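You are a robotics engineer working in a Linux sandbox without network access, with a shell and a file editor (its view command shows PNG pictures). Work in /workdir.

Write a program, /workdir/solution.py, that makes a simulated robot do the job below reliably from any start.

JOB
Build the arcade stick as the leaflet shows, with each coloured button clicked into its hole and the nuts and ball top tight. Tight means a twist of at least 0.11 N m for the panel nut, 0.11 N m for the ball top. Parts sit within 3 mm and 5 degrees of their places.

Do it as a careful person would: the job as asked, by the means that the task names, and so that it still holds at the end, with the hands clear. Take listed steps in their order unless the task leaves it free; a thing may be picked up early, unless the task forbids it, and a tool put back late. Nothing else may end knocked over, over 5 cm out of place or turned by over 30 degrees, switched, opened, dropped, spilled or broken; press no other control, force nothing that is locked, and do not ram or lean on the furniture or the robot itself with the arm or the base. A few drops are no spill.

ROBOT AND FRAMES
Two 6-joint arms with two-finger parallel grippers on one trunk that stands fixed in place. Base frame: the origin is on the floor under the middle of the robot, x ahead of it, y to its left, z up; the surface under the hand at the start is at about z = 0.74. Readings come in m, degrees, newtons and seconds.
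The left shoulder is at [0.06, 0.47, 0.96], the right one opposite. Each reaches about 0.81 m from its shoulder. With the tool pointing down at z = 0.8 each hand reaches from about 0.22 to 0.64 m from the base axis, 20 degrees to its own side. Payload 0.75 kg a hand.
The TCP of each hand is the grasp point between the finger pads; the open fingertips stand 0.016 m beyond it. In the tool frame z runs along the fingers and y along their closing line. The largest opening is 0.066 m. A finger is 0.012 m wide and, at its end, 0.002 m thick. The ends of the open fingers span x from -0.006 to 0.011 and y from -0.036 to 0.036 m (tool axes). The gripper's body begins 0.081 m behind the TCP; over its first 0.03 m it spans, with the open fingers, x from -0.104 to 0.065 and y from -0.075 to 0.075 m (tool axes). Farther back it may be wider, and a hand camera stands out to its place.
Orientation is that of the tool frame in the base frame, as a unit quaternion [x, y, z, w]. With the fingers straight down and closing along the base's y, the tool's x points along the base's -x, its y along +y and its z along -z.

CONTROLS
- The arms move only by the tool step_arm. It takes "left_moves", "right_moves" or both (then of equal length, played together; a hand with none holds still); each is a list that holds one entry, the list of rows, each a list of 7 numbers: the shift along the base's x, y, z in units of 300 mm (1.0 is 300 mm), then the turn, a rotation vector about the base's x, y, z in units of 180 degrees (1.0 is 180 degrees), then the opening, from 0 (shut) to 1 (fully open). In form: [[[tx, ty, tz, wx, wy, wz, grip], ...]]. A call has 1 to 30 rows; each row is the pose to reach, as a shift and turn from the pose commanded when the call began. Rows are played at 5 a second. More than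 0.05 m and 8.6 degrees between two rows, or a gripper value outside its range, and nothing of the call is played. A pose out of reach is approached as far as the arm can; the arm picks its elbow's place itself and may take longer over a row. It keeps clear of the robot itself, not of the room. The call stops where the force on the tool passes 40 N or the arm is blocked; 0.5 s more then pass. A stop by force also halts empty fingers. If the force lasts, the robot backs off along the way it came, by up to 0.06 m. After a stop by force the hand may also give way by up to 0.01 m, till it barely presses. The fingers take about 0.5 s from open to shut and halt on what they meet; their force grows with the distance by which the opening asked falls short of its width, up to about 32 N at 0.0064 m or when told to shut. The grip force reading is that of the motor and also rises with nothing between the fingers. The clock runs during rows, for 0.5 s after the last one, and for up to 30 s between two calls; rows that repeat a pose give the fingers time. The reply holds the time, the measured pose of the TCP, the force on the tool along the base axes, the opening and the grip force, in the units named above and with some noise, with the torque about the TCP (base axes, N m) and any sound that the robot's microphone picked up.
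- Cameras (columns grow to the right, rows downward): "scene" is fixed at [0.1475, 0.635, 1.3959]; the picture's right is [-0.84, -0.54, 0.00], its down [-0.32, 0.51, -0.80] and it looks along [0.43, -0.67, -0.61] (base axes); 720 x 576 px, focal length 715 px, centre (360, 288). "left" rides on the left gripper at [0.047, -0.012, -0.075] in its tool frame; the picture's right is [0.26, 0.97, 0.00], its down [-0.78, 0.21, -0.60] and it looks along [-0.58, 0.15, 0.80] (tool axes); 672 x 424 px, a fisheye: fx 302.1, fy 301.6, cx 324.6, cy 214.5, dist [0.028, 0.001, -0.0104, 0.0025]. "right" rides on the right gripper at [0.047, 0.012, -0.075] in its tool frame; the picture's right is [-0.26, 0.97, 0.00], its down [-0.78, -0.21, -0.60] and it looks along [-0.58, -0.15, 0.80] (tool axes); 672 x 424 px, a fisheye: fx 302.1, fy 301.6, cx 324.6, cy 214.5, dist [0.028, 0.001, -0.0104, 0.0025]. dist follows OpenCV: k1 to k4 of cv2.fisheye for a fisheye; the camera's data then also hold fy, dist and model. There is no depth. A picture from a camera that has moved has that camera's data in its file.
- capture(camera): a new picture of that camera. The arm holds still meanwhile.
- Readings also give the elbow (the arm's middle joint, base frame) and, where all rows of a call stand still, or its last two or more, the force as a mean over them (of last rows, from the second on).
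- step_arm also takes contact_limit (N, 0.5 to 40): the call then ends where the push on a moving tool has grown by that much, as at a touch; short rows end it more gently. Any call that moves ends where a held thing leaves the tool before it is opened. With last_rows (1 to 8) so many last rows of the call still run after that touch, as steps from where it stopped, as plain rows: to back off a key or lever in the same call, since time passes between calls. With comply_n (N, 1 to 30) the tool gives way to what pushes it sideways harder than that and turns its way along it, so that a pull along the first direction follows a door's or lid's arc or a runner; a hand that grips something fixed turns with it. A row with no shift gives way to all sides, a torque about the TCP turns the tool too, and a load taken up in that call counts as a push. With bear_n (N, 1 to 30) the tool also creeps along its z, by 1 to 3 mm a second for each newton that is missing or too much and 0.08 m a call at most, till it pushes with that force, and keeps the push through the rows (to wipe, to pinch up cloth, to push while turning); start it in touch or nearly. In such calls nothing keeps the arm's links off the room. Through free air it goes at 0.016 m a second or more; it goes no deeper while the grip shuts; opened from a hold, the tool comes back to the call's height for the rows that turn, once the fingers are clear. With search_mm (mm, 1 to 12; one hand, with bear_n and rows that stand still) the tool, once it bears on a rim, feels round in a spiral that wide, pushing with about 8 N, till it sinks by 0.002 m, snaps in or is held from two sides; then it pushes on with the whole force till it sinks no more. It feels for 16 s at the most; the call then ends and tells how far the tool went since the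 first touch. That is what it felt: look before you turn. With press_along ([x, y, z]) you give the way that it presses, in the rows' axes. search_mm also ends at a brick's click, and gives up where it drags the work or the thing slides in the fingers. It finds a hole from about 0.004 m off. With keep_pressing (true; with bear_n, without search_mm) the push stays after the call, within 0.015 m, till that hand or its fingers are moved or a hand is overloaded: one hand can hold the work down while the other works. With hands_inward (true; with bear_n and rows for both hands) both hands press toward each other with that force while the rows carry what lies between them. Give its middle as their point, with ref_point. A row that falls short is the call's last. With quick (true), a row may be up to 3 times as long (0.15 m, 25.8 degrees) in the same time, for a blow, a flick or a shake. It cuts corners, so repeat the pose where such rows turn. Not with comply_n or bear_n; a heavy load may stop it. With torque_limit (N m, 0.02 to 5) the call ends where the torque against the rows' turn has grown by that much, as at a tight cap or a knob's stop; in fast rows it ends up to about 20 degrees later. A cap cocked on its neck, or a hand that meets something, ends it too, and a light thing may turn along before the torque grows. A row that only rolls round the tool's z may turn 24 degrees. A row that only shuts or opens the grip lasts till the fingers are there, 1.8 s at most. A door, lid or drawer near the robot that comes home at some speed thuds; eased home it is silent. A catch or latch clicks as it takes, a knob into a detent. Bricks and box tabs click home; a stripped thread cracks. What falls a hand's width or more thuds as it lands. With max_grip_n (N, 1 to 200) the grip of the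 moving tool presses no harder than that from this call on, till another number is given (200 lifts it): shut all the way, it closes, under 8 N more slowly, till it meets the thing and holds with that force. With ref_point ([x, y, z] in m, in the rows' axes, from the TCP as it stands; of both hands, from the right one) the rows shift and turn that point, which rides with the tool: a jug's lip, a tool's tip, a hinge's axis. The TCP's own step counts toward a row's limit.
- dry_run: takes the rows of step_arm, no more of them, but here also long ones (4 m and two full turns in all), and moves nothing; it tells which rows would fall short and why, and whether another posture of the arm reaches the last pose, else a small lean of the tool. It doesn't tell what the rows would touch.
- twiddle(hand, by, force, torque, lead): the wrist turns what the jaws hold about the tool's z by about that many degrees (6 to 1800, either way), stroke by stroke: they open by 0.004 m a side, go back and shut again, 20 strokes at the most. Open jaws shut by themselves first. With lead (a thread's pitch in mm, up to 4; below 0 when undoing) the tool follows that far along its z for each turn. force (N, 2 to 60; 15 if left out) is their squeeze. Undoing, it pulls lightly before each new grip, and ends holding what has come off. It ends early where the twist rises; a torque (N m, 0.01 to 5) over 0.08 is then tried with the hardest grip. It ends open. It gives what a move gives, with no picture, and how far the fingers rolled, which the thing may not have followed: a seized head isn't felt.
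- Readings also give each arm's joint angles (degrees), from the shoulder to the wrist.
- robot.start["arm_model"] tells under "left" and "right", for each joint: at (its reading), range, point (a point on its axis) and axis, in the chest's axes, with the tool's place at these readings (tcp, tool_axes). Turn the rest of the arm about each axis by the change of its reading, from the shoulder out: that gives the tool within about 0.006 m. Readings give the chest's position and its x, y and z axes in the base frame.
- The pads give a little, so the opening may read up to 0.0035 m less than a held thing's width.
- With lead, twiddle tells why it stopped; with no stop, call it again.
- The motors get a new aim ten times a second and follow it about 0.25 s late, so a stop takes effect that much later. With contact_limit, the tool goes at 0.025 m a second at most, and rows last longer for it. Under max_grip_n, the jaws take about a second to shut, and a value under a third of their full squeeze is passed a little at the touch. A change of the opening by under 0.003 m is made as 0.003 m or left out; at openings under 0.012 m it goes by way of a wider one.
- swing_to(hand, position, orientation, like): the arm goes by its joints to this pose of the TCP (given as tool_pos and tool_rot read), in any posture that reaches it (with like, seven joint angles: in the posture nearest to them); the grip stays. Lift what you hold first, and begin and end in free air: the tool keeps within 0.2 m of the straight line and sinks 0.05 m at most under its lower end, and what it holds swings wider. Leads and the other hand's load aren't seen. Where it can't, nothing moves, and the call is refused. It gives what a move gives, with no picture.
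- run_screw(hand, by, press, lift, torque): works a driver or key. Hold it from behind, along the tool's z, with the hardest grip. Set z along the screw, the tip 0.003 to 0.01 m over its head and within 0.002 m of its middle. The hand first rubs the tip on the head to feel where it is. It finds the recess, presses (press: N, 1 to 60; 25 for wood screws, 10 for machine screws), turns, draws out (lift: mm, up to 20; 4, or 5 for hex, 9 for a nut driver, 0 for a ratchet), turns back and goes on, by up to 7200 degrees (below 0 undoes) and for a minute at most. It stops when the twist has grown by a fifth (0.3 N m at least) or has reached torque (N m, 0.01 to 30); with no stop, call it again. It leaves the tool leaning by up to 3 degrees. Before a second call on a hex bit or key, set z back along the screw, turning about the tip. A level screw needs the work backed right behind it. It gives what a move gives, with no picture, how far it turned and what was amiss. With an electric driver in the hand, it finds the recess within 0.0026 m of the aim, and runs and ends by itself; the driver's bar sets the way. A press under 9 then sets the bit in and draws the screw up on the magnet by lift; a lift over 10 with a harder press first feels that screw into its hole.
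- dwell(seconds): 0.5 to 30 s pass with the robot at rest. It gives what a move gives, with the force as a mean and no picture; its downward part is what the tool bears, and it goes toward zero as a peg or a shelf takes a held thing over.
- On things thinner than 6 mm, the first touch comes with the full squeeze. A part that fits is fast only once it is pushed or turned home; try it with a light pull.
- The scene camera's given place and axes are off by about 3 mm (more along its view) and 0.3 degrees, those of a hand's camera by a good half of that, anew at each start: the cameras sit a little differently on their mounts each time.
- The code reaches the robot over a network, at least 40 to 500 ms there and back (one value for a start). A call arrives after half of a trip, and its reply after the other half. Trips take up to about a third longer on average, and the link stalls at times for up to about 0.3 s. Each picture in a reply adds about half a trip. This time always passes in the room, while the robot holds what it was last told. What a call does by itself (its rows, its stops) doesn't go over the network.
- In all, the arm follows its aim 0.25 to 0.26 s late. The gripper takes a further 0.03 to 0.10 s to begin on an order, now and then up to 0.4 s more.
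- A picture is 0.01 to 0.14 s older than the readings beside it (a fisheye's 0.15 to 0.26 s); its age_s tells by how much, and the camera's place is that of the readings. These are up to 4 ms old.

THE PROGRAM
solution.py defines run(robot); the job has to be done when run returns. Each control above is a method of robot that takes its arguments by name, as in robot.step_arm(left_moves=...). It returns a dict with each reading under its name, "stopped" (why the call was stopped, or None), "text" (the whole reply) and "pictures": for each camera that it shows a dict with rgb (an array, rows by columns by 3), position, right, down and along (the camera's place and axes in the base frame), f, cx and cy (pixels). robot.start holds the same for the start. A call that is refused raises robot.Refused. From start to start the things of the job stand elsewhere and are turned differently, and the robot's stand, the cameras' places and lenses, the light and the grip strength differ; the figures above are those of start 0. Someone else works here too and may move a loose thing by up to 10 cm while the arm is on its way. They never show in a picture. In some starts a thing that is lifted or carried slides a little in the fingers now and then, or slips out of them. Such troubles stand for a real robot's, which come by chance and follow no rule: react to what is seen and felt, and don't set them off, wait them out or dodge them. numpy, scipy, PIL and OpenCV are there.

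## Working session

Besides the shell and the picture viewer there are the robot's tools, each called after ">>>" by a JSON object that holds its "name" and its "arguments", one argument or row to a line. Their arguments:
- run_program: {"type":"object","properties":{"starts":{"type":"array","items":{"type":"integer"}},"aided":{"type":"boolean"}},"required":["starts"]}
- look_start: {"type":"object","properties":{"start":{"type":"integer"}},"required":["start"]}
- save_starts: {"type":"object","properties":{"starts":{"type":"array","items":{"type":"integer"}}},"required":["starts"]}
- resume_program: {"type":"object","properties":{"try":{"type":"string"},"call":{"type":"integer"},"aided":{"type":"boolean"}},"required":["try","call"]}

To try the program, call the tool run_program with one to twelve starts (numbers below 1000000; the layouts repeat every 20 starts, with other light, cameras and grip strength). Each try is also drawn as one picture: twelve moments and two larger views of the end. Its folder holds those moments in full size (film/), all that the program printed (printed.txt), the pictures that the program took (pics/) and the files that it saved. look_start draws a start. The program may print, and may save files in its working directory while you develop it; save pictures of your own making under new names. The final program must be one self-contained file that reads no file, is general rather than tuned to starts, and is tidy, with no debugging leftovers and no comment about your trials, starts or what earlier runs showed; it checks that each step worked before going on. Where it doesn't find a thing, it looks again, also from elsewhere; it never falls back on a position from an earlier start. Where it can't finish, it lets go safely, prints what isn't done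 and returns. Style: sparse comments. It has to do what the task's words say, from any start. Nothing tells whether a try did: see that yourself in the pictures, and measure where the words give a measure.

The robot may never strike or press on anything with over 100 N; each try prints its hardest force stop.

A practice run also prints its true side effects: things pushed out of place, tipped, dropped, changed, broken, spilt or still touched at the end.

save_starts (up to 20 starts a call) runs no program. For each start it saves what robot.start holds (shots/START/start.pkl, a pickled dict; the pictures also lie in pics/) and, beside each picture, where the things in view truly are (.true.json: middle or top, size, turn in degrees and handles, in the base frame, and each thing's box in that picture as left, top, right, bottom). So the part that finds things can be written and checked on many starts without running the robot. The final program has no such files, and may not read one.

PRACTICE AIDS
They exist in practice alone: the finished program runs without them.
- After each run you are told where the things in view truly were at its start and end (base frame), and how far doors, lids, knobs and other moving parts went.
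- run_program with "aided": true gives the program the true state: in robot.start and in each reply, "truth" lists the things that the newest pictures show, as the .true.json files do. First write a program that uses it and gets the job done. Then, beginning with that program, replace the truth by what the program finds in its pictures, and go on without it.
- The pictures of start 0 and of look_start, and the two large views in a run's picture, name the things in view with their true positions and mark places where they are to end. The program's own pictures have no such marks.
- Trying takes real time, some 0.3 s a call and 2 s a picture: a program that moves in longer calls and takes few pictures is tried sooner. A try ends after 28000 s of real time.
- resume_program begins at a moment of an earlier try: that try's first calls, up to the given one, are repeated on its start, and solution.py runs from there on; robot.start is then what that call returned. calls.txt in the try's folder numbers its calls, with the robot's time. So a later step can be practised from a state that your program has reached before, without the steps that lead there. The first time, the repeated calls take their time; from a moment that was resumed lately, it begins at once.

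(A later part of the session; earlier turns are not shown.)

```bash
cd /workdir/dev; cat src/b_arm.py
```

```text
FINGER = np.array([(16, -1.5, 8.3, 0, 2.1), (-15, -13, 15.5, 3, 15.5), (-30, -18.5, 22.5, 4.6, 21),
                   (-42, -25.5, 32.5, 5, 24), (-58, -23.5, 29.5, 5, 25), (-78, -20.5, 25.5, 5, 25)]) * MM
MOUNT = frame((0.047, 0.012, -0.075), rot(EZ * 14.85 * DEG) @ rot(EY * -36.63 * DEG) @ rot(EZ * 90 * DEG))
LIMITS = np.array([(-100, 150), (-90, 67.5), (24, 165), (-150, 150), (12, 121), (-171, 171)]) * DEG
OPEN = 0.066


def finger_corners(width, side):
    return np.array([[(x, side * (y + width / 2), z) for x in (x0, x1) for y in (y0, y1)] for z, x0, x1, y0, y1 in FINGER])


def finger_shape(width):
    shape, w = Shape(), width / MM / 2
    for s in (1, -1):
        shape.line((5.25, s * w, 16), (-0.15, s * w, 16), 2.0)
        shape.line((8.65, s * (w + 2.9), 14.1), (14.55, s * (w + 15.5), -15))
        shape.line((-2.05, s * (w + 0.15), 14.2), (-18.05, s * (w + 4.6), -30))
    return shape


def tool_turn(way, lean, roll=0.0):
    """Tool axes for fingers that lean from straight down toward the heading; with no roll the camera is under them."""
    return rot(EZ * way) @ rot(EY * (np.pi - lean)) @ rot(EZ * roll)


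class Arm:
    """One arm: its kinematics, what pictures have taught about its errors, and moves that allow for its friction."""

    PRIOR = np.r_[np.array([1.0, 1.0, 1.0, 2.5, 2.5, 2.5]) * DEG, 7 * MM, 7 * MM, 4 * MM, [0.4 * DEG] * 2, [1 * MM] * 3, [0.2 * DEG] * 3]
    LOCAL = spread(0.6, 0.15)
    # What one push on the case may add to the variance of its place, and so to that of every pose found from it.
    CREEP = spread((0.7, 0.7, 0), (0, 0, 0.15))
    # A moving joint trails its aim by the sag, and by the band against its way.
    SAG = np.array([0, -1.3, -0.35, 0, -0.15, 0]) * DEG
    BAND = np.array([0.17, 0.88, 0.36, 0.1, 0.12, 0.13]) * DEG
    EXTRA = np.array([0.05, 0.6, 0.15, 0.2, 0.2, 0.2]) * DEG

    def __init__(self, robot, name):
        self.robot, self.name = robot, name
        self.side = 1 if name == 'right' else -1
        self.signs = np.array([self.side, 1, 1, self.side, 1, self.side])
        model = robot.start['arm_model'][name]
        shoulder, elbow, wrist = (np.array(model['point'][k]) for k in (1, 3, 5))
        self.shoulder = shoulder + np.round(robot.start['chest position'], 3)
        self.links = norm(elbow - shoulder), norm(wrist - elbow), norm(model['tcp'] - wrist)
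        out = level(self.side * model['at'][0] * DEG)
        self.crook = np.arctan2((elbow - shoulder) @ out, (elbow - shoulder)[2]) - model['at'][1] * DEG
        mirror = np.diag([1.0, self.side, 1, 1])
        self.mount = mirror @ MOUNT @ np.diag([self.side, 1.0, 1, 1])
        self.offsets, self.seen, self.creep = np.zeros(6), [], 0.0
        self.solve()
        self.sag, self.band = self.SAG.copy(), self.BAND.copy()
        self.opening, self.held, self.grasp, self.heard = OPEN, None, None, ''
        self.trim, self.trims, self.trimmed_at = np.zeros(6), 0, np.zeros(6)
        self.read(robot.start)
        self.aim, self.adrift = self.forward(self.q)[0], False

    def forward(self, q):
        """Tool pose and Jacobian."""
        yaw = rot(EZ * q[0])
        fore = yaw @ rot(EY * (q[1] + q[2]))
        elbow = self.shoulder + self.links[0] * yaw @ (np.sin(q[1] + self.crook), 0, np.cos(q[1] + self.crook))
        wrist = elbow + self.links[1] * fore[:, 2]
        hand = fore @ rot(EZ * q[3]) @ rot(EY * q[4])
        tcp = wrist + self.links[2] * hand[:, 2]
        axes = np.array([EZ, yaw[:, 1], yaw[:, 1], fore[:, 2], hand[:, 1], hand[:, 2]])
        places = np.array([self.shoulder, self.shoulder, elbow, wrist, wrist, wrist])
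        return frame(tcp, hand @ rot(EZ * q[5])), np.vstack([np.cross(axes, tcp - places).T, axes.T])

    def inverse(self, T):
        a, b, c = self.links
        w = T[:3, 3] - c * T[:3, 2] - self.shoulder
        d = min(norm(w), a + b - 1e-5)
        upper = angle(w, EZ) - np.arccos(np.clip((a * a + d * d - b * b) / (2 * a * d), -1, 1))
        fore = upper + np.pi - np.arccos(np.clip((a * a + b * b - d * d) / (2 * a * b), -1, 1))
        R = (rot(EZ * heading(w)) @ rot(EY * fore)).T @ T[:3, :3]
        return np.array([heading(w), upper - self.crook, fore - upper + self.crook, np.arctan2(R[1, 2], R[0, 2]),
                         np.arccos(np.clip(R[2, 2], -1, 1)), np.arctan2(R[2, 1], -R[2, 0])])

    def room(self, T):
        """How far the joints stay from their limits at this pose, in radians."""
        q = self.inverse(T) - self.offsets
        return np.minimum(q - LIMITS[:, 0], LIMITS[:, 1] - q).min()

    def basis(self, q):
        """The modelled pose, and how each of the arm's unknown errors would move it."""
        T, J = self.forward(q + self.offsets)
        tips = [np.r_[np.cross(e, T[:3, 3] - self.shoulder), e] for e in (EX, EY)]
        return T, np.c_[J, np.eye(6)[:, :3], np.transpose(tips), np.kron(np.eye(2), T[:3, :3])]

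    def nearness(self, q):
        return np.array([np.exp(-0.5 * (norm(q - s[0]) / 0.3) ** 2) for s in self.seen])

    def solve(self):
        """Gaussian regression of the tool poses seen in pictures on the joint readings."""
        n = len(self.seen)
        self.theta, self.alpha, self.creeps = np.zeros(len(self.PRIOR)), np.zeros((n, 6)), np.array([s[3] for s in self.seen])
        for _ in range(2 if n else 0):
            poses, F = zip(*[self.basis(q) for q, *_ in self.seen])
            self.F = np.vstack(F)
            mean = np.r_[-self.offsets, self.theta[6:] * 0]
            y = np.concatenate([gap(s[1], T) for s, T in zip(self.seen, poses)]) - self.F @ mean
            K = (self.F * self.PRIOR ** 2) @ self.F.T + np.kron([self.nearness(s[0]) for s in self.seen], self.LOCAL)
            K += np.kron(np.minimum.outer(self.creeps, self.creeps), self.CREEP)
            for i, s in enumerate(self.seen):
                K[6 * i:6 * i + 6, 6 * i:6 * i + 6] += s[2] + spread(0.15, 0.03) * min(n - i, 6)
            self.gain = np.linalg.inv(K)
            self.alpha = (self.gain @ y).reshape(n, 6)
            self.theta = mean + self.PRIOR ** 2 * (self.F.T @ self.alpha.ravel())
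            self.offsets = self.offsets + self.theta[:6]
            self.theta[:6] = 0

    def learn(self, pose, cov):
        self.seen = [s for s in self.seen if norm(s[0] - self.q) > 0.03 or np.trace(s[2]) < 0.3 * np.trace(cov)]
        self.seen.append((self.q.copy(), pose, cov, self.creep))
        if len(self.seen) > 60:
            self.seen.pop(int(np.argmax([self.nearness(s[0]).sum() for s in self.seen[:-12]])))
        self.solve()
        odd = [a @ np.linalg.solve(self.gain[6 * i:6 * i + 6, 6 * i:6 * i + 6], a) for i, a in enumerate(self.alpha)]
        if len(odd) > 4 and max(odd[:-1]) > max(30, odd[-1]):
            note('odd', np.argmax(odd[:-1]), max(odd[:-1]))
            self.seen.pop(int(np.argmax(odd[:-1])))
            self.solve()

    def error(self, q):
        T, F = self.basis(q)
        return T, F @ self.theta + self.LOCAL @ (self.nearness(q) @ self.alpha) + self.CREEP @ (self.creeps @ self.alpha)

    def doubt(self):
        F = self.basis(self.q)[1]
        cov = (F * self.PRIOR ** 2) @ F.T + self.LOCAL + self.creep * self.CREEP
        if self.seen:
            k = (F * self.PRIOR ** 2) @ self.F.T + np.kron(self.nearness(self.q), self.LOCAL) + np.kron(self.creeps, self.CREEP)
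            cov = cov - k @ self.gain @ k.T
        return cov + spread(0.4, 0.1)

    @property
    def pose(self):
        return moved(*self.error(self.q))

    @property
    def at(self):
        return self.pose[:3, 3]

    def joints(self, T):
        """The readings at which the tool truly stands at T."""
        q = self.inverse(T) - self.offsets
        for _ in range(2):
            q = self.inverse(moved(T, -self.error(q)[1])) - self.offsets
        return q

    def read(self, reply):
        self.reply = reply
        name = self.name
        q = np.delete(reply[name + '_joint angles'], 2) * self.signs * DEG
        told = frame(reply[name + '_tool_pos'], Rotation.from_quat(reply[name + '_tool_rot']).as_matrix())
        T, J = self.forward(q)
        weight = np.linalg.inv(spread(0.05, 0.05))
        self.q = q + np.linalg.solve(J.T @ weight @ J + np.eye(6) / (0.035 * DEG) ** 2, J.T @ weight @ gap(told, T))
        self.width = reply[name + '_gripper_width']
        self.force = np.array(reply.get(name + '_mean force', reply[name + '_wrist_force']))
        self.torque = np.array(reply[name + '_ft_torque'])
        if self.held:
            self.held.pose = self.pose @ self.grasp

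    def send(self, aims, width=None, **options):
        """Plays the commanded poses, adding rows where a step is too long."""
        rows, last = [], self.aim
        self.opening = self.opening if width is None else width
        for T in aims:
            d = gap(T, last)
            n = int(max(norm(d[:3]) / 0.047, norm(d[3:]) / (8.3 * DEG))) + 1
            rows += [moved(last, d * k / n) for k in range(1, n + 1)]
            last = T
        while rows:
            part, rows = rows[:30], rows[30:]
            moves = [[*(gap(T, self.aim) / np.repeat([0.3, np.pi], 3)).tolist(), float(np.clip(self.opening / OPEN, 0, 1))] for T in part]
            reply = self.robot.step_arm(**{self.name + '_moves': [moves]}, **options)
            self.aim = part[-1]
            self.read(reply)
            self.heard += reply.get('heard') or ''
            if reply['stopped'] or 'out of reach' in reply['text']:
                self.aim, self.adrift = self.drive(self.q, 0), True
                raise Trouble(f"the {self.name} hand did not get through: {reply['stopped'] or 'out of reach'}")

    def drive(self, q, way):
        """The command that brings the joints to q when they come the given ways."""
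        return self.forward(q + self.sag + self.band * way)[0]

    def follow(self, path, width=None, rest=True, free=True, wait=False, **options):
        """Leads the joints along a path at the edge of their friction bands; at rest they are left in the middle."""
        aims, way = [self.aim] * 2 * wait, np.zeros(6)
        for q, last in zip(path, [self.q] + list(path)):
            way = np.clip(way + (q - last) / (0.02 * DEG), -1, 1)
            aims.append(self.drive(q, way))
        far = np.abs(path[-1] - self.q) > 1.5 * DEG
        self.send(aims + aims[-1:] * 2 + [self.drive(path[-1], 0)] * rest, width, **options)
        if free:
            miss = far * np.clip(path[-1] - self.q, -0.5 * DEG, 0.5 * DEG)
            self.sag += 0.15 * miss
            self.band = np.maximum(self.band + 0.1 * miss * way, 0.5 * self.BAND)

    def settle(self, T, within=0.4 * MM, points=((0, 0, 0),), tries=5):
        """Comes down to T again and again along one short way, trimmed by the misses, till the points on the tool are there."""
        q = self.joints(T)
        lead = 5 * MM * EZ + 1.5 * MM * level(q[0] + np.pi / 2)
        way = np.sign(q - self.joints(shifted(T, lead)))
        if norm(q - self.trimmed_at) > 0.08:
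            self.trim, self.trims = np.zeros(6), 0
        self.trimmed_at = q
        for k in range(tries):
            aim = moved(self.drive(q, way), self.trim)
            back = self.forward(self.inverse(shifted(aim, lead)) - way * (2 * self.band + self.EXTRA))[0]
            self.send([back, back] + [shifted(aim, lead * s) for s in (1, 0.6, 0.25, 0, 0)])
            miss, off = gap(T, self.pose), apply(T, points) - apply(self.pose, points)
            note('settle', k, mmdeg(miss), off.mean(0) * 1e3)
            if norm(miss[:3]) > 12 * MM:
                break
            self.trims += 1
            self.trim = self.trim + miss * max(0.3, 1 / self.trims)
            if norm(off[:, :2], axis=1).max() < within and abs(miss[2]) < 1.5 * MM and norm(miss[3:]) < 1 * DEG:
                return True
        return False

    def nudged(self, d, pivot=None):
        """The command that moves the tool by d from where the last one took it, its joints going on the ways they came."""
        return self.forward(self.inverse(self.aim) + self.joints(moved(self.pose, d, pivot)) - self.joints(self.pose))[0]

    def sink(self, z, give=3 * MM, step=4 * MM):
        """Lowers a settled tool to the height z, or till it lags by `give`; tells how far above z it stays."""
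        lag = 0
        while self.at[2] - z > 0.5 * MM and lag < give:
            before = self.at[2]
            drop = np.clip(before - z, MM, step)
            self.send([self.nudged(np.r_[-drop * s * EZ, 0, 0, 0]) for s in (0.5, 1, 1)])
            lag = 0.85 * lag + drop - (before - self.at[2])
            note('sink', self.at * 1e3, 'lag %.1f' % (lag * 1e3), self.force)
        return self.at[2] - z

    def line(self, T, speed, start=None):
        start = self.pose if start is None else start
        d = gap(T, start)
        n = int(max(norm(d[:3]) / speed / 0.2, norm(d[3:]) / (6 * DEG))) + 1
        ease = [k / n for k in range(1, n)] + ([1 - 0.3 / n] if n > 1 else []) + [1]
        return [self.joints(moved(start, d * s)) for s in ease]

    def move(self, T, speed=0.1, **options):
        self.follow(self.line(T, speed), **options)

    def arc(self, T, start):
        """A path by the joints; for free air."""
        start = self.joints(start)
        d = self.joints(T) - start
        n = int(max(np.abs(d * (2.5, 2.5, 1.5, 1, 1, 1)).max() / (7 * DEG), 1)) + 1
        return [start + d * (0.5 * s + 0.25 - 0.25 * np.cos(np.pi * s)) for s in np.arange(1, n + 1) / n]

    def within_reach(self, T):
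        """T, drawn toward the shoulder as far as the elbow needs."""
        wrist = T[:3, 3] - self.links[2] * T[:3, 2] - self.shoulder
        return shifted(T, -unit(wrist * (1, 1, 0)) * max(0, norm(wrist) - 0.588) * 1.05)

    def jaws(self, width, force=None, rows=2):
        self.send([self.aim] * rows, width, **({'max_grip_n': force} if force else {}))

    def take_over(self, T):
        """An absolute move, after which the commanded pose is known exactly."""
        like = np.insert(self.inverse(T) * self.signs / DEG, 2, 0).tolist()
        self.read(self.robot.swing_to(hand=self.name, position=T[:3, 3].tolist(),
                                      orientation=Rotation.from_matrix(T[:3, :3]).as_quat().tolist(), like=like))
        self.aim, self.adrift = T, False

    def picture(self):
        return self.robot.capture(camera=self.name)['pictures'][self.name]

    def view(self):
        view = View(self.picture(), self.pose @ self.mount)
        view.tool, view.width = self.pose, self.width
        mask = np.zeros(view.free.shape, np.uint8)
        for side in (1, -1):
            corners = apply(view.tool, finger_corners(self.width, side))
            for V in np.concatenate([corners[:-1], corners[1:]], 1):
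                between = V[:, None, None] + (V[:, None] - V[:, None, None]) * np.linspace(0, 1, 4)[:, None]
                cv2.fillConvexPoly(mask, cv2.convexHull(np.round(view.project(between.reshape(-1, 3))).astype(np.int32)), 1)
        view.free &= cv2.dilate(mask, np.ones((7, 7), np.uint8)) == 0
        return view

    def find_mount(self, shots):
        """Fits the camera's place on the hand to the fingertips in (picture, opening) shots."""
        views = [View(picture, self.mount) for picture, _ in shots]
        sets = [finger_shape(width).edges(EZ) for _, width in shots]
        pivot, cov = self.mount[:3, 3], spread(2.0, 0.15)
        starts, step = guesses(views, sets, pivot, cov, 4)
        fit = max((Fit(views, sets, pivot, cov, d, (6, 4, 3, 2, 2)) for d in starts), key=lambda f: f.merit)
        if fit.share > 0.4:
            self.mount = inv(moved(np.eye(4), fit.d, pivot)) @ self.mount
        return fit
```

```bash
cd /workdir/dev; cat src/c_kit.py src/d_plan.py
```

```text
TABLE, MAT, RIM = 0.740, 0.750, 0.800
STUDS = [(x, y) for y in (-104, 104) for x in (-64, 64)]
HOLES = [(u, v - 38 * near) for near in (0, 1) for u, v in ((-14, 20), (20, 32), (56, 32), (92, 26))]
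COLOURS = ['blue', 'red', 'yellow', 'white', 'white', 'yellow', 'blue', 'red']
TRAY_HOLES = [(x, y) for y in (-182, -236, -290) for x in (-41, 11, 63) if (x, y) != (-41, -290)]
POCKET = (2, 70)
POSTS = [(-48, 8), (-48, -68)]


def case_shape():
    s = Shape()
    x, y, wall, top, floor = 77.9, 117.9, 3.8, 800, 758
    s.outline((-x, x), (-y, y), top, 13)
    quarter = [(x - wall, 92.1), (52.1, 92.1), (52.1, y - wall)]
    inner = [(a * p[0], b * p[1]) for a, b in ((1, 1), (-1, 1), (-1, -1), (1, -1)) for p in quarter[::a * b]]
    s.loop(inner, top)
    s.loop(inner, floor)
    for a in (1, -1):
        s.solid((a * x, a * (x - wall)), (13 - y, y - 13), (750, top))
        s.solid((13 - x, x - 13), (a * y, a * (y - wall)), (750, top))
        s.solid((POCKET[0] + a * 22.6, POCKET[0] + a * 25.5), (POCKET[1] - 25.5, POCKET[1] + 25.5), (floor, 772))
        s.solid((POCKET[0] - 25.5, POCKET[0] + 25.5), (POCKET[1] + a * 22.6, POCKET[1] + a * 25.5), (floor, 772))
        s.line((-78.5, a * 30.2, 772), (-78.5, a * 30.2, 785.2), 0.7)
        s.line((-78.5, -30.2, 778.6 + a * 6.6), (-78.5, 30.2, 778.6 + a * 6.6), 0.7)
        for b in (1, -1):
            s.solid((a * 52.1, a * (x - wall)), (b * 92.1, b * (y - wall)), (750, top))
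            s.line((a * 52.1, b * 92.1, floor), (a * 52.1, b * 92.1, top), 0.4)
            s.drum(13, (750, top), (a * (x - 13), b * (y - 13)), (0, 0), 0)
    s.solid((wall - x, x - wall), (wall - y, y - wall), (750, floor))
    for half, z in itertools.product((22.6, 25.5), (floor, 772)):
        s.outline((POCKET[0] - half, POCKET[0] + half), (POCKET[1] - half, POCKET[1] + half), z, 0, 0.8)
    for at in STUDS:
        s.drum(2.8, (top, 809.3), at, (0, 0), 0.5)
        s.circle((*at, 810), 2.1, 0.5)
    for at in POSTS:
        s.drum(3.9, (floor, 764), at, (0.6, 0.6), 0.6)
    return s


def bench_shape():
    s = Shape()
    s.outline((-204.5, 94.5), (-329.6, 329.6), 749.7)
    s.solid((-204.5, 94.5), (-329.6, 329.6), (740, 749.7))
    s.outline((-62.1, 84.2), (-311.3, -159), 755, 0, 0.7)
    s.solid((-62.1, 84.2), (-311.3, -159), (750, 755))
    return s


def tray_shape():
    s = Shape()
    s.solid((-62.1, 84.2), (-311.3, -159), (750, 755))
    for at in TRAY_HOLES:
        s.circle((*at, 755), 10.5)
    return s


def room_shape():
    """The table, the leaflet's easel and the nests, as far as the hands must mind them."""
    s = Shape()
    s.solid((-260, 500), (-700, 700), (700, 740))
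    s.solid((-150, 200), (350, 600), (740, 800))
    for k in range(4):
        s.solid((108 + 22 * k, 400), (-260, 260), (740, 800 + 60 * k))
    for x, y in itertools.product((-171, -129), (65, 115)):
        s.solid((x - 4, x + 4), (y - 3, y + 3), (750, 764))
    s.drum(10, (750, 760), (-167, -165))
    for at in ((-163, -100), (-163, -235)):
        s.drum(3, (750, 762), at)
    return s


def panel_shape():
    s = Shape()
    s.outline((-118, 118), (-78, 78), 3, 13.5)
    s.outline((-118, 118), (-78, 78), 0, 13.5, 0.4)
    s.solid((-118, 118), (-65, 65), (0, 3))
    s.solid((-105, 105), (-78, 78), (0, 3))
    for at in HOLES:
        s.circle((*at, 3), 14.9)
    s.circle((-70, 2, 3), 10.8)
    for x, y in STUDS:
        s.circle((y, x, 3), 3.4)
        s.drum(13.5, (0, 3), (y, x), (0, 0), 0)
    return s


def board_shape():
    s = Shape()
    s.outline((-20, 20), (-45, 45), 1.6, 1)
    s.solid((-20, 20), (-45, 45), (0, 1.6))
    for k in (1, -1):
        s.circle((0, k * 38, 1.6), 2.05)
        s.box((k * 11.4, k * 18.6), (-16, 28), (1.6, 8.9))
    s.box((6, 18), (-42, -26), (1.6, 11.7))
    s.box((-5, 5), (3, 13), (1.6, 2.6), 0.5)
    return s


def joystick_shape():
    s = Shape()
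    s.box((-35, 35), (-27, 27), (38.4, 40))
    s.box((-21.2, 21.2), (-21.2, 21.2), (3.4, 38.4))
    s.box((-21.8, 21.8), (-21.8, 21.8), (0, 3.4))
    s.drum(8.2, (40, 43), rims=(0.5, 1))
    s.drum(4.5, (43, 78.7), rims=(0, 0.6))
    s.drum(3, (80.2, 87.3), rims=(0.4, 0.4))
    s.circle((0, 0, 88), 2.4, 0.6)
    return s


def button_shape():
    s = Shape()
    s.drum(9.9, (0.4, 5.7), rims=(0.7, 0), weight=0.7)
    s.circle((0, 0, 5.35), 9.9)
    s.drum(13, (5.7, 7.8), rims=(0.4, 0), weight=0)
    s.drum(14.55, (7.8, 24.2), rims=(0.6, 0))
    s.drum(16.5, (24.2, 26), rims=(0, 0), weight=0)
    s.circle((0, 0, 25), 16.65)
    s.drum(12.1, (26, 29.5), rims=(0.5, 0.4), weight=0.5)
    return s


def nut_shape():
    s = Shape()
    s.drum(9, (0, 2), rims=(0, 0), weight=0)
    s.drum(10.9, (2, 11.8), rims=(0.4, 0), weight=0.4)
    s.circle((0, 0, 12.3), 10.2)
    return s


def ring_shape(outer, inner, height):
    s = Shape()
    s.drum(outer, (0, height), rims=(height > 3, 1))
    s.circle((0, 0, height), inner, 0.6)
    return s


def ball_shape():
    s = Shape()
    s.balls.append((np.array([0, 0, 15.5]) * MM, 17.5 * MM))
    return s


SHAPES = {'joystick': joystick_shape(), 'board': board_shape(), 'panel': panel_shape(), 'nut': nut_shape(),
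          'button': button_shape(), 'sleeve': ring_shape(6.2, 4.7, 35.5), 'washer': ring_shape(18.9, 7, 1.6), 'ball': ball_shape()}


PAD = np.array([3, 0, 12]) * MM
# Round parts: the width between the pads, and the height on the axis at which they grip.
PINCH = {'joystick': (9, 62), 'nut': (22, 9.5), 'button': (33, 25), 'sleeve': (13, 28), 'washer': (38, 1), 'ball': (35, 15.5)}
# The same for fingers that come from the side or from below.
WAIST = {'joystick': (9, 66), 'nut': (22, 6.5), 'button': (29, 12.5), 'sleeve': (13, 18), 'ball': (35, 15.5)}


def hand_points(width, side):
    """Points on the gripper, and the room that each should keep."""
    z = np.array([16, 13, 10, 6, 2, -3, -9, -15, -22, -30, -42, -58, -78]) * MM
    x0, x1, y0, y1 = (np.interp(-z, -FINGER[:, 0], FINGER[:, k]) for k in (1, 2, 3, 4))
    fingers = np.vstack([np.c_[x, s * (y + width / 2), z] for x in (x0, (x0 + x1) / 2, x1) for y in (y0, y1) for s in (1, -1)])
    ring = np.array([level(a) for a in np.arange(8) * np.pi / 4])
    body = np.vstack([list(itertools.product((-22, 0, 22), range(-72, 73, 12), (-80,))),
                      list(itertools.product((-22, 22), (-75, 75), (-100,))),
                      list(itertools.product((-122, -100, -75, -48), (-25, 0, 25), (-88, -130))),
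                      (53, 14 * side, -83) + 14 * np.vstack([ring, 0.7 * (ring + EZ), EZ]),
                      *[35 * ring - h * EZ for h in (110, 140, 170)]]) * MM
    return np.vstack([fingers, body]), np.r_[np.zeros(len(fingers)), np.full(len(body), 4 * MM)]


def clearance(arm, poses, width, things):
    P, room = hand_points(width, arm.side)
    P, room = np.vstack([apply(T, P) for T in poses]), np.tile(room, len(poses))
    least = 1.0
    for thing in things:
        Q = apply(inv(thing.pose), P)
        near = ((Q > thing.shape.bounds[0] - 0.012) & (Q < thing.shape.bounds[1] + 0.012)).all(1)
        if near.any():
            least = min(least, (thing.shape.distance(Q[near]) - room[near]).min())
    return least


class Grip:
    """The tool's pose in a part's frame, and the part's width between the pads."""

    def __init__(self, point, R, width, cost=0.0):
        self.pose, self.width, self.cost = frame(np.array(point) * MM - R @ PAD, R), width * MM, cost


@functools.cache
def grips(kind, tumbled=False):
    """Groups of grips; those of a group differ only by a symmetry of the part."""
    leans = [*range(0, 61, 5), *range(70, 171 * tumbled, 10)]
    styles = [(lean * DEG, roll) for lean in leans for roll in (0, np.pi) if lean or not roll]
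    if kind == 'board':
        spots = [((12, -34, 9.5), 12), ((15, -8, 8), 7.2), ((15, 8, 8), 7.2)]
        return [[Grip(at, tool_turn(way, lean, roll), width, 0.2 * (width < 10))]
                for at, width in spots for way in (np.pi / 2, -np.pi / 2) for lean, roll in styles]
    if kind == 'panel':
        webs = [(np.array(HOLES[a]), np.array(HOLES[b])) for a, b in ((0, 5), (0, 4))]
        return [[Grip((*(a + b) / 2, z), tool_turn(heading(b - a) + way, lean, roll), norm(b - a) - 26, 0.2 * (norm(b - a) < 40) + (z > 2))]
                for a, b in webs for way in (np.pi / 2, -np.pi / 2) for lean, roll in styles for z in (1.5, 4.6)]
    holds = [(*(WAIST.get(kind, PINCH[kind]) if lean > 65 * DEG else PINCH[kind]), lean, roll, 0) for lean, roll in styles]
    holds += [(38, 4.5, 0, 0, 1)] * (kind == 'washer')
    rounds = [[Grip((0, 0, height), tool_turn(way * DEG, lean, roll), width, cost) for way in range(0, 360, 10)]
              for width, height, lean, roll, cost in holds]
    return [group[k::18] for group in rounds for k in range(18)] if kind == 'joystick' else rounds


def strain(arm, T):
    """A cost for how awkward the pose is; infinite where it or the way down to it is out of reach."""
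    if T[2, 2] > -0.4 or norm(T[:3, 3] - arm.links[2] * T[:3, 2] - arm.shoulder) > 0.61:
        return np.inf
    room = min(arm.room(T), arm.room(shifted(T, 0.05 * EZ)))
    if room < 1 * DEG:
        return np.inf
    q = arm.inverse(T)
    return angle(T[:3, 2], -EZ) ** 2 + 0.6 * np.exp(-room / (8 * DEG)) + 0.03 * q[5] ** 2 + 0.05 * q[3] ** 2


def easiest(arm, poses, width, things, limit=np.inf):
    """The cost and index of the easiest pose that keeps clear of the things."""
    costs = np.array([strain(arm, T) for T in poses])
    best = limit, None
    for k in np.argsort(costs):
        if costs[k] >= best[0]:
            break
        room = clearance(arm, [shifted(poses[k], h * EZ) for h in (0, 0.012, 0.03)], width, things)
        cost = costs[k] + 1.5 * np.exp(-room / MM) if room > 0.3 * MM else np.inf
        if cost < best[0]:
            best = cost, k
    return best


def plan(arms, part, goal, things, turning=False):
    """The arm and grip that take the part to the goal most easily, as (cost, arm, grip); None if there is none."""
    options = []
    for arm, group in itertools.product(arms, grips(part.kind, min(part.axis[2], goal[2, 2]) < 0.5)):
        ends = [[pose @ grip.pose for grip in group] for pose in (part.pose, goal)]
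        bound = group[0].cost + min(strain(arm, T) for T in ends[0])
        if bound < np.inf:
            bound += ndimage.maximum_filter1d([strain(arm, T) for T in ends[1]], 1 + 4 * turning, mode='wrap').min()
        if bound < np.inf:
            options.append((bound, arm, group, ends))
    best = None
    for bound, arm, group, (picks, places) in sorted(options, key=lambda o: o[0]):
        if best and bound > best[0]:
            break
        first, k = easiest(arm, picks, group[0].width + 9 * MM, things)
        if k is not None:
            cost = max(bound, group[0].cost + first + easiest(arm, places, group[0].width + 4 * MM, things)[0])
            if cost < (best[0] if best else np.inf):
                best = cost, arm, group[k]
    return best


def sweep(arms, part, things):
    """The best stroke about an upright part's axis: the arm, and its grips in clockwise order."""
    width, height = PINCH[part.kind]
    best = 0, None, []
    for arm, lean, roll in itertools.product(arms, range(0, 56, 5), (0, np.pi)):
        runs = [[]]
        for a in range(90, -91, -5):
            grip = Grip((0, 0, height), tool_turn(heading(part.at - arm.shoulder) + a * DEG, lean * DEG, roll), width)
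            T = frame(part.at) @ grip.pose
            if min(arm.room(T), arm.room(shifted(T, 0.03 * EZ))) > 3 * DEG and clearance(arm, [T], grip.width + 9 * MM, things) > MM:
                runs[-1].append(grip)
            else:
                runs.append([])
        run = max(runs, key=len)
        merit = np.sqrt(len(run)) * (1 - 0.012 * lean - 0.04 * bool(roll))
        best = max(best, (merit, arm, run), key=lambda b: b[0])
    if len(best[2]) < 3:
        raise Trouble(f'no hand can turn the {part.kind}')
    return best[1:]


def viewpoint(arm, target, distance, lean, roll, twist, things):
    """The reachable pose, nearest to the angles wished for, that shows the target beyond the fingertips; or None."""
    sight = arm.mount[:3, 3] + distance * unit(np.array([-0.26, -0.07 * arm.side, 1]))
    angles = np.array(list(itertools.product(range(0, 66, 5), range(-180, 180, 15), range(-60, 61, 15))))
    wish = (wrap(angles - (lean, roll * arm.side, twist * arm.side), 360) / (12, 60, 40)) ** 2
    for lean, roll, twist in angles[np.argsort(wish.sum(1))] * DEG:
        R = tool_turn(heading(target - arm.shoulder) + twist, lean, roll)
        T = frame(target - R @ sight, R)
        if arm.room(T) > 4 * DEG and arm.room(shifted(T, 0.02 * EZ)) > DEG and clearance(arm, [T], OPEN, things) > 0.01:
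            return T
    return None
```

```bash
cd /workdir/dev; cat src/f_cell.py; cat common.py s3.py harness.py f.sh
```

```text
SMALL = ('button', 'nut', 'sleeve', 'washer', 'ball')
NEEDED = collections.Counter(['joystick', 'board', 'panel', 'sleeve', 'washer', 'ball'] + ['nut'] * 4 + [f'{c} button' for c in COLOURS])
NESTS = {'board': (-150, 90, 760), 'panel': (-35, 238, 763.5), 'washer': (-167, -165, 760)}
# Where the hands look for parts: the hand's side, a place in the kit, and the hand's lean and twist.
STATIONS = [(-1, -60, 230, 15, 0), (-1, -220, 90, 10, 0), (-1, -220, -10, 10, 0), (-1, -170, -80, 35, 0),
            (1, -200, 40, 30, 0), (1, -220, -30, 0, 0), (1, -150, -120, 25, -45), (1, -190, -170, 0, 0), (1, -80, -120, 0, 0),
            (1, -80, -250, 0, 0), (1, -140, -230, 30, 50), (1, -190, -320, 0, 0), (1, -140, -370, 25, -30), (1, -80, -380, 0, 0),
            (1, -40, -350, 25, 30), (1, 50, -370, 0, 0), (1, 40, -230, 0, 0), (1, 10, -280, 30, -40)]
OUTSKIRTS = [(1, x, -490, lean, 0) for x in (-190, -50, 90) for lean in (0, 25)] + [(s, x, -60 * s, 0, 0) for s in (1, -1) for x in (-30, 60)] + \
            [(-1, x, y, lean, 0) for x, y in ((-200, 200), (-170, 330), (-20, 330), (40, 200)) for lean in (0, 25)]


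class Cell:
    """The two arms, and what is known of the things before them."""

    def __init__(self, robot):
        self.robot = robot
        self.arms = self.left, self.right = Arm(robot, 'left'), Arm(robot, 'right')
        self.case, self.bench = Thing('case', case_shape(), frame()), Thing('bench', bench_shape(), frame())
        self.room, self.tray = Thing('room', room_shape(), frame()), Thing('tray', tray_shape(), frame())
        self.parts = []

    def place(self, x, y, z):
        """A point given in mm of the kit."""
        return apply(self.bench.pose, np.array([x, y, z]) * MM)

    def obstacles(self, but=None):
        return [self.case, self.bench, self.room] + [part for part in self.parts if part is not but]

    @staticmethod
    def home(arm):
        return frame(arm.shoulder + (0.30, 0.05 * arm.side, 0.02), tool_turn(0.2 * arm.side, 0))

    def lowest(self, arm, T):
        points = hand_points(arm.width, arm.side)[0]
        if arm.held:
            points = np.vstack([points, apply(arm.grasp, arm.held.shape.skin)])
        return apply(T, points)[:, 2].min()

    def travel(self, arm, T, width=None):
        """Goes to T over everything on the bench, with the other arm out of the way."""
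        self.park([other for other in self.arms if other is not arm])
        self.fly(arm, T, width)

    def park(self, arms):
        for arm in arms:
            if norm(arm.at - self.home(arm)[:3, 3]) > 0.04:
                self.fly(arm, self.home(arm))

    def fly(self, arm, T, width=None):
        tops = [apply(p.pose, p.shape.skin)[:, 2].max() for p in self.parts if p is not arm.held]
        clear, start = max([0.84] + tops) + 0.012, arm.pose
        for extra in (0, 0.02, 0.05, 0.08):
            up, over = (arm.within_reach(shifted(P, max(0, clear + extra - self.lowest(arm, P)) * EZ)) for P in (start, T))
            arc = arm.arc(over, up)
            poses = [moved(*arm.error(q)) for q in arc]
            if min(self.lowest(arm, P) for P in poses) > clear - 0.004 and clearance(arm, poses, OPEN, [self.room]) > 0:
                break
        arm.follow(arm.line(up, 0.12), rest=False)
        if arm.adrift:
            arm.take_over(arm.aim)
        arm.follow(arc + arm.line(T, 0.1, over), width)

    def marks(self, at):
        """The things by which a camera near this place finds its pose. A case that has been pushed counts alone."""
        near = self.left.creep and norm((at - self.case.at)[:2]) < 0.15
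        return [self.case] + [p for p in self.parts if p.fitted and p.kind == 'panel'] + [self.bench] * (not near)

    def look(self, arm, free=True):
        """Takes a picture and finds from the kit in it where the hand truly is; the arm learns from it if it hangs free."""
        view, marks = arm.view(), self.marks(arm.at)
        fit = align([view], marks, 2 * arm.doubt() + spread(1.5, 0.35), [p for p in self.parts if p not in marks], arm.at, 6)
        view.sure = bool(fit and fit.share > 0.47 and fit.matched > 35)
        view.maps.clear()
        note('look', arm, view, fit)
        if view.sure and not free:
            view.pose = inv(moved(np.eye(4), fit.d, fit.pivot)) @ view.pose
        elif view.sure:
            arm.learn(inv(moved(np.eye(4), fit.unbiased, fit.pivot)) @ view.tool,
                      np.linalg.inv(0.4 * fit.info + np.linalg.inv(spread(30, 10))))
            arm.read(arm.reply)
            view.tool, view.pose = arm.pose, arm.pose @ arm.mount
        return view

    def glance(self, arm, target, distance, lean, roll, twist):
        """A view of the target in a list, which is empty if the hand cannot look there."""
        T = viewpoint(arm, target, distance, lean, roll, twist, self.obstacles())
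        if T is None:
            return []
        self.travel(arm, T, OPEN)
        return [self.look(arm)]

    def inspect(self, target, distance):
        """Views of the target from several sides."""
        arm = min(self.arms, key=lambda a: norm(a.shoulder - target) - 0.05 * (norm(a.at - target) < 0.2))
        return sum((self.glance(arm, target, distance, *angles) for angles in ((30, 0, -45), (0, 180, 0), (30, 0, 45))), [])

    def overview(self):
        self.park(self.arms)
        view = scene_view(self.robot.capture(camera='scene')['pictures']['scene'])
        fit = align([view], [self.case, self.bench], spread(5, 0.3), self.parts, self.place(0, 0, 770))
        if not fit or fit.share < 0.3:
            return []
        view.pose = inv(moved(np.eye(4), fit.d, fit.pivot)) @ view.pose
        note('scene', view, fit)
        return [view]

    def prepare(self):
        """Finds the kit, and teaches each arm where its camera sits and how far off its readings are."""
        pose = find_kit(scene_view(self.robot.start['pictures']['scene']))
        for arm in self.arms:
            arm.take_over(self.home(arm))
        if pose is None:
            pose = find_kit(scene_view(self.robot.capture(camera='scene')['pictures']['scene']))
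        if pose is None:
            raise Trouble('the case is not in sight')
        self.case.pose = self.bench.pose = self.room.pose = self.tray.pose = pose
        for arm in self.arms:
            self.travel(arm, viewpoint(arm, self.place(-90, -160 * arm.side, 750), 0.24, 10, 0, 0, self.obstacles()))
            shots = []
            for width in (0.025, 0.06):
                arm.jaws(width)
                shots.append((arm.picture(), arm.width))
            note('mount', arm.find_mount(shots).share)
            for y, *angles in ((-50, 0.24, 10, 0, 0), (-30, 0.19, 30, 150, 0), (-110, 0.2, 0, -70, 0), (0, 0.2, 35, 0, 0), (-90, 0.19, 0, 60, 0)):
                self.glance(arm, self.place(0, y * arm.side, 790), *angles)

    def refit(self, part, views, cov, least=0.3):
        """Corrects the part's pose from the pictures; False if it is not seen there."""
        fit = align(views, [part], cov, self.obstacles(part), part.middle)
        note('refit', part, views, fit)
        if not fit or fit.share < least:
            return False
        part.pose, part.share = moved(part.pose, fit.d, fit.pivot), fit.share
        return True

    def lacks(self, name):
        return sum(part.name == name for part in self.parts) < NEEDED[name]

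    def missing(self, kinds=SHAPES):
        return [kind for kind in kinds if any(name.endswith(kind) and self.lacks(name) for name in NEEDED)]

    def accept(self, part, least):
        if not part or part.share < least + 0.07 * (part.kind == 'ball') or not self.lacks(part.name) or any(overlap(part, p) for p in self.parts):
            return False
        if part.tilt < 5 * DEG:
            part.pose = moved(part.pose, np.r_[0, 0, 0, np.cross(part.axis, EZ)], part.middle)
        self.parts.append(part)
        note('found', part)
        return True

    def clumps(self, views, tried=()):
        """Places where something unknown shows, the clearest first."""
        xs, ys = np.arange(-300, 170, 3), np.arange(-560, 420, 3)
        area = apply(self.bench.pose, grid(xs, ys, [0]) * MM).reshape(len(xs), len(ys), 3)
        for place in blobs(views, self.obstacles() + [self.tray], area):
            if min(t.distance(place[None])[0] for t in self.obstacles()) > 0 and all(norm(place - p) > 8 * MM for p in tried):
                yield place

    def identify(self, views):
        """Adds the missing parts that stand plainly in the views, then takes a close look at what else shows."""
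        for part in [p for p in self.parts if not p.fitted]:
            shown = best_views(views, part.middle, part.size, self.obstacles(part))
            again = polish(part, shown, self.obstacles(part), spread(2, 2))
            if len(shown) > 2 and (not again or again.share < 0.3):
                self.parts.remove(part)
                note('gone', part)
        for kind in self.missing(NESTS):
            part = Thing(kind, SHAPES[kind], frame(self.place(*NESTS[kind]), self.bench.pose[:3, :3]))
            self.accept(polish(part, best_views(views, part.middle, part.size, self.obstacles()), self.obstacles(), spread(2, 1)), 0.4)
        self.gather(views)
        for group in (('panel',), ('board',), ('joystick',), SMALL):
            places = itertools.islice(self.clumps(views), 10 * bool(self.missing(group)))
            guesses = [recognise(self.missing(group), place, views, self.obstacles(), group is SMALL) for place in places]
            for guess in sorted(filter(None, guesses), key=lambda p: -p.share)[:5]:
                if self.missing(group) and min(t.distance(guess.middle[None])[0] for t in self.obstacles()) > 0:
                    views = views + self.inspect(guess.middle, 0.17 if group is SMALL else 0.21)
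                    if self.accept(recognise(self.missing(group), guess.middle, views, self.obstacles(), True), 0.42):
                        self.gather(views)

    def gather(self, views):
        """Adds the small parts that stand upright; each one found makes its neighbours show better."""
        tried = []
        for _ in range(3):
            for place in itertools.islice(self.clumps(views, tried), 20 * bool(self.missing(SMALL))):
                tried.append(place)
                self.accept(recognise(self.missing(SMALL), place, views, self.obstacles(), False), 0.53)

    def search(self, name=None, near=None):
        """Looks for the named part, first around a place, or for all parts; then farther and farther afield."""
        nearest = STATIONS + OUTSKIRTS
        if near is not None:
            nearest = sorted(nearest, key=lambda s: norm(self.place(*s[1:3], 760) - near))[:6]
        views = []
        for stations in [sorted(nearest)] * (near is not None) + [STATIONS, OUTSKIRTS]:
            for side, x, y, lean, twist in stations:
                views += self.glance(self.arms[side > 0], self.place(x, y, 760), 0.24, lean, 0, twist)
            self.identify(views + self.overview())
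            if not (self.lacks(name) if name else self.missing()):
                return

CELL = []
def K(p): return apply(inv(CELL[0].bench.pose), p) * 1e3
def tell(p): return f'{p.name} {K(p.middle).round(1)} t{p.tilt / DEG:.0f} s{getattr(p, "share", 0):.2f}'
def state(c):
    arms = [{k: v for k, v in vars(a).items() if k not in ('robot', 'held', 'reply')} for a in c.arms]
    parts = [{k: v for k, v in vars(p).items() if k != 'shape'} for p in c.parts]
    slots = [(c.parts.index(s.part) if s.part else None, s.done) for st in c.steps for s in st]
    return len(Spy.calls), c.bench.pose, c.case.pose, arms, parts, slots, c.lost_at
def restore(robot):
    import base64, zlib
    n, kit, case, arms, parts, slots, lost = _pickle.loads(zlib.decompress(base64.b64decode(CK)))
    Spy.calls += [0] * n; c = object.__new__(Job); c.robot = robot; CELL.append(c); c.lost_at = lost; c.steps = steps()
    c.case, c.bench, c.room, c.tray = (Thing(k, s, kit) for k, s in (('case', case_shape()), ('bench', bench_shape()), ('room', room_shape()), ('tray', tray_shape()))); c.case.pose = case
    c.parts = []
    for p in parts: t = Thing(p['kind'], SHAPES[p['kind']], None); vars(t).update(p); c.parts.append(t)
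    for s, (k, done) in zip([s for st in c.steps for s in st], slots): s.part, s.done = None if k is None else c.parts[k], done
    c.arms = c.left, c.right = object.__new__(Arm), object.__new__(Arm); r = robot.dwell(seconds=0.5)
    for a, s in zip(c.arms, arms): vars(a).update(s); a.robot = robot; a.held = None; a.read(r)
    return c
T0 = _time.time()
def note(tag, *a):
    if tag == 'look':
        arm, v, f = a
        say('look', arm.name, K(arm.at), *(('innov', mmdeg(-f.d), 'n %d sh %.2f' % (f.count, f.share), 'sd', np.sqrt(np.diag(f.cov))[:3] * 1e3) if f else ()), '' if v.sure else 'BAD')
        w = copy.copy(v)
        if v.sure: w.pose = inv(moved(np.eye(4), f.d, f.pivot)) @ v.pose
        c = CELL[0]
        keep('look', view=w, hand=arm.name, q=arm.q, sure=v.sure, kit=c.bench.pose, case=c.case.pose, parts=[(p.kind, p.pose, p.colour, p.fitted) for p in c.parts])
    elif tag == 'scene': say('scene', mmdeg(a[1].d), a[1].share); keep('scene', view=a[0])
    elif tag == 'refit':
        p, vs, f = a
        say('  refit', p.kind, *((mmdeg(f.d), 'n %d sh %.2f' % (f.count, f.share), 'sd', mmdeg(np.sqrt(np.diag(f.cov))), '->', K(moved(p.pose, f.d, f.pivot)[:3, 3])) if f else ('none',)))
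        if f: keep('refit', kind=p.kind, before=p.pose, pose=moved(p.pose, f.d, f.pivot))
    elif tag == 'at pick': say('  at pick err', mmdeg(gap(a[0].pose, a[1])), a[2])
    elif tag == 'shut': say('  shut width %.1f of %.1f' % (a[0].width * 1e3, a[1].width * 1e3), a[0].reply[a[0].name + '_grasp_force'])
    elif tag == 'sink': say('sink', K(a[0] / 1e3), *a[1:])
    elif tag == 'blob': say('blob', K(a[0]).round(), a[1], ' '.join(f"{p.kind[:3]}:{p.share:.2f}/{p.merit:.0f}/t{p.tilt / DEG:.0f}" for p in a[2] if p))
    elif tag in ('found', 'gone'): say(tag, tell(a[0]))
    elif tag == 'shaft': say(tag, K(apply(a[0].pose, .086 * EZ)), a[0].axis)
    elif tag == 'plan': say('PLAN', tell(a[0]), a[2].name, 'cost %.2f lean %.0f' % (a[1], angle(a[3].pose[:3, 2], -EZ) / DEG))
    elif tag == 'stage': say('STAGE', tell(a[0]), a[1].name, 'lean %.0f' % (angle(a[2].pose[:3, 2], -EZ) / DEG), '->', tell(a[0].put(a[3])))
    elif tag == 'SLOT':
        say('SLOT', a[1].name, a[1].nominal[:2, 3] * 1e3, 'clock', a[0].robot.clock, 'real %.0f cpu %.0f' % (_time.time() - T0, _time.process_time()))
        _pickle.dump(state(a[0]), open(f'ck_{len(Spy.calls)}.pkl', 'wb'))
    else: say(tag, *a)

def run(robot):
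    robot = Spy(robot)
    if 'CK' in globals(): c = restore(robot)
    else:
        c = Job(robot); CELL.append(c); keep('truth', truth=robot.truth)
        c.prepare(); c.search()
        if LEAFLET:
            for lean, y in ((50, 55), (60, 45)): c.glance(c.left, c.place(170, y, 915), .19, lean, 0, 0)
    c.build(); c.park(c.arms)
    say('END', [s.name for st in c.steps for s in st if not s.done], 'clock', robot.clock, 'real %.0f cpu %.0f' % (_time.time() - T0, _time.process_time()))
LEAFLET = True


import pickle as _pickle, sys as _sys, time as _time
LOG = []
_out = open('out.txt', 'w')
np.set_printoptions(precision=2, suppress=True, linewidth=220)
def say(*a):
    print(len(Spy.calls), *a, file=_out); _out.flush()
def keep(tag, **kw):
    kw = {k: (dict(rgb=v.rgb, pose=v.pose.copy(), focal=v.focal, centre=v.centre, dist=v.dist, free=np.packbits(v.free), tool=getattr(v, 'tool', None), width=getattr(v, 'width', None)) if isinstance(v, View) else copy.deepcopy(v)) for k, v in kw.items()}
    _pickle.dump((tag, len(Spy.calls), kw), _log); _log.flush()
_log = open('log.pkl', 'wb')
def mmdeg(d): return np.r_[d[:3] * 1e3, d[3:] / DEG]
class Spy:
    calls = []
    def __init__(s, robot): s.robot = robot; s.start = robot.start; s.Refused = robot.Refused; s.truth = robot.start.get('truth'); s.clock = 0
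    def __getattr__(s, name):
        def call(**kw):
            r = getattr(s.robot, name)(**kw); Spy.calls.append(name)
            if r.get('truth'): s.truth = r['truth']
            s.clock = r.get('clock', s.clock)
            extra = [l for l in r['text'].split('\n') if (l.split(':')[0] not in r or 'heard' in l) and 'joints allow' not in l]
            if name != 'capture' and (extra or r['stopped']): say('   >>', name, r['stopped'], extra)
            keep('call', name=name, kw=kw, reply={k: v for k, v in r.items() if k != 'pictures'})
            return r
        return call
#!/bin/bash
# f.sh run start from to [pattern to drop]
awk -v a=${3:-0} -v b=${4:-99999} '$1>=a && $1<=b' /workdir/runs/$(printf %03d $1)_start$2/out.txt | grep -vE "${5:-blob|found}" | sed -E 's/ sd \[[^]]*\]//; s/ +/ /g; s/\[ /[/g; s/ \]/]/g' | cut -c1-${W:-170}
```

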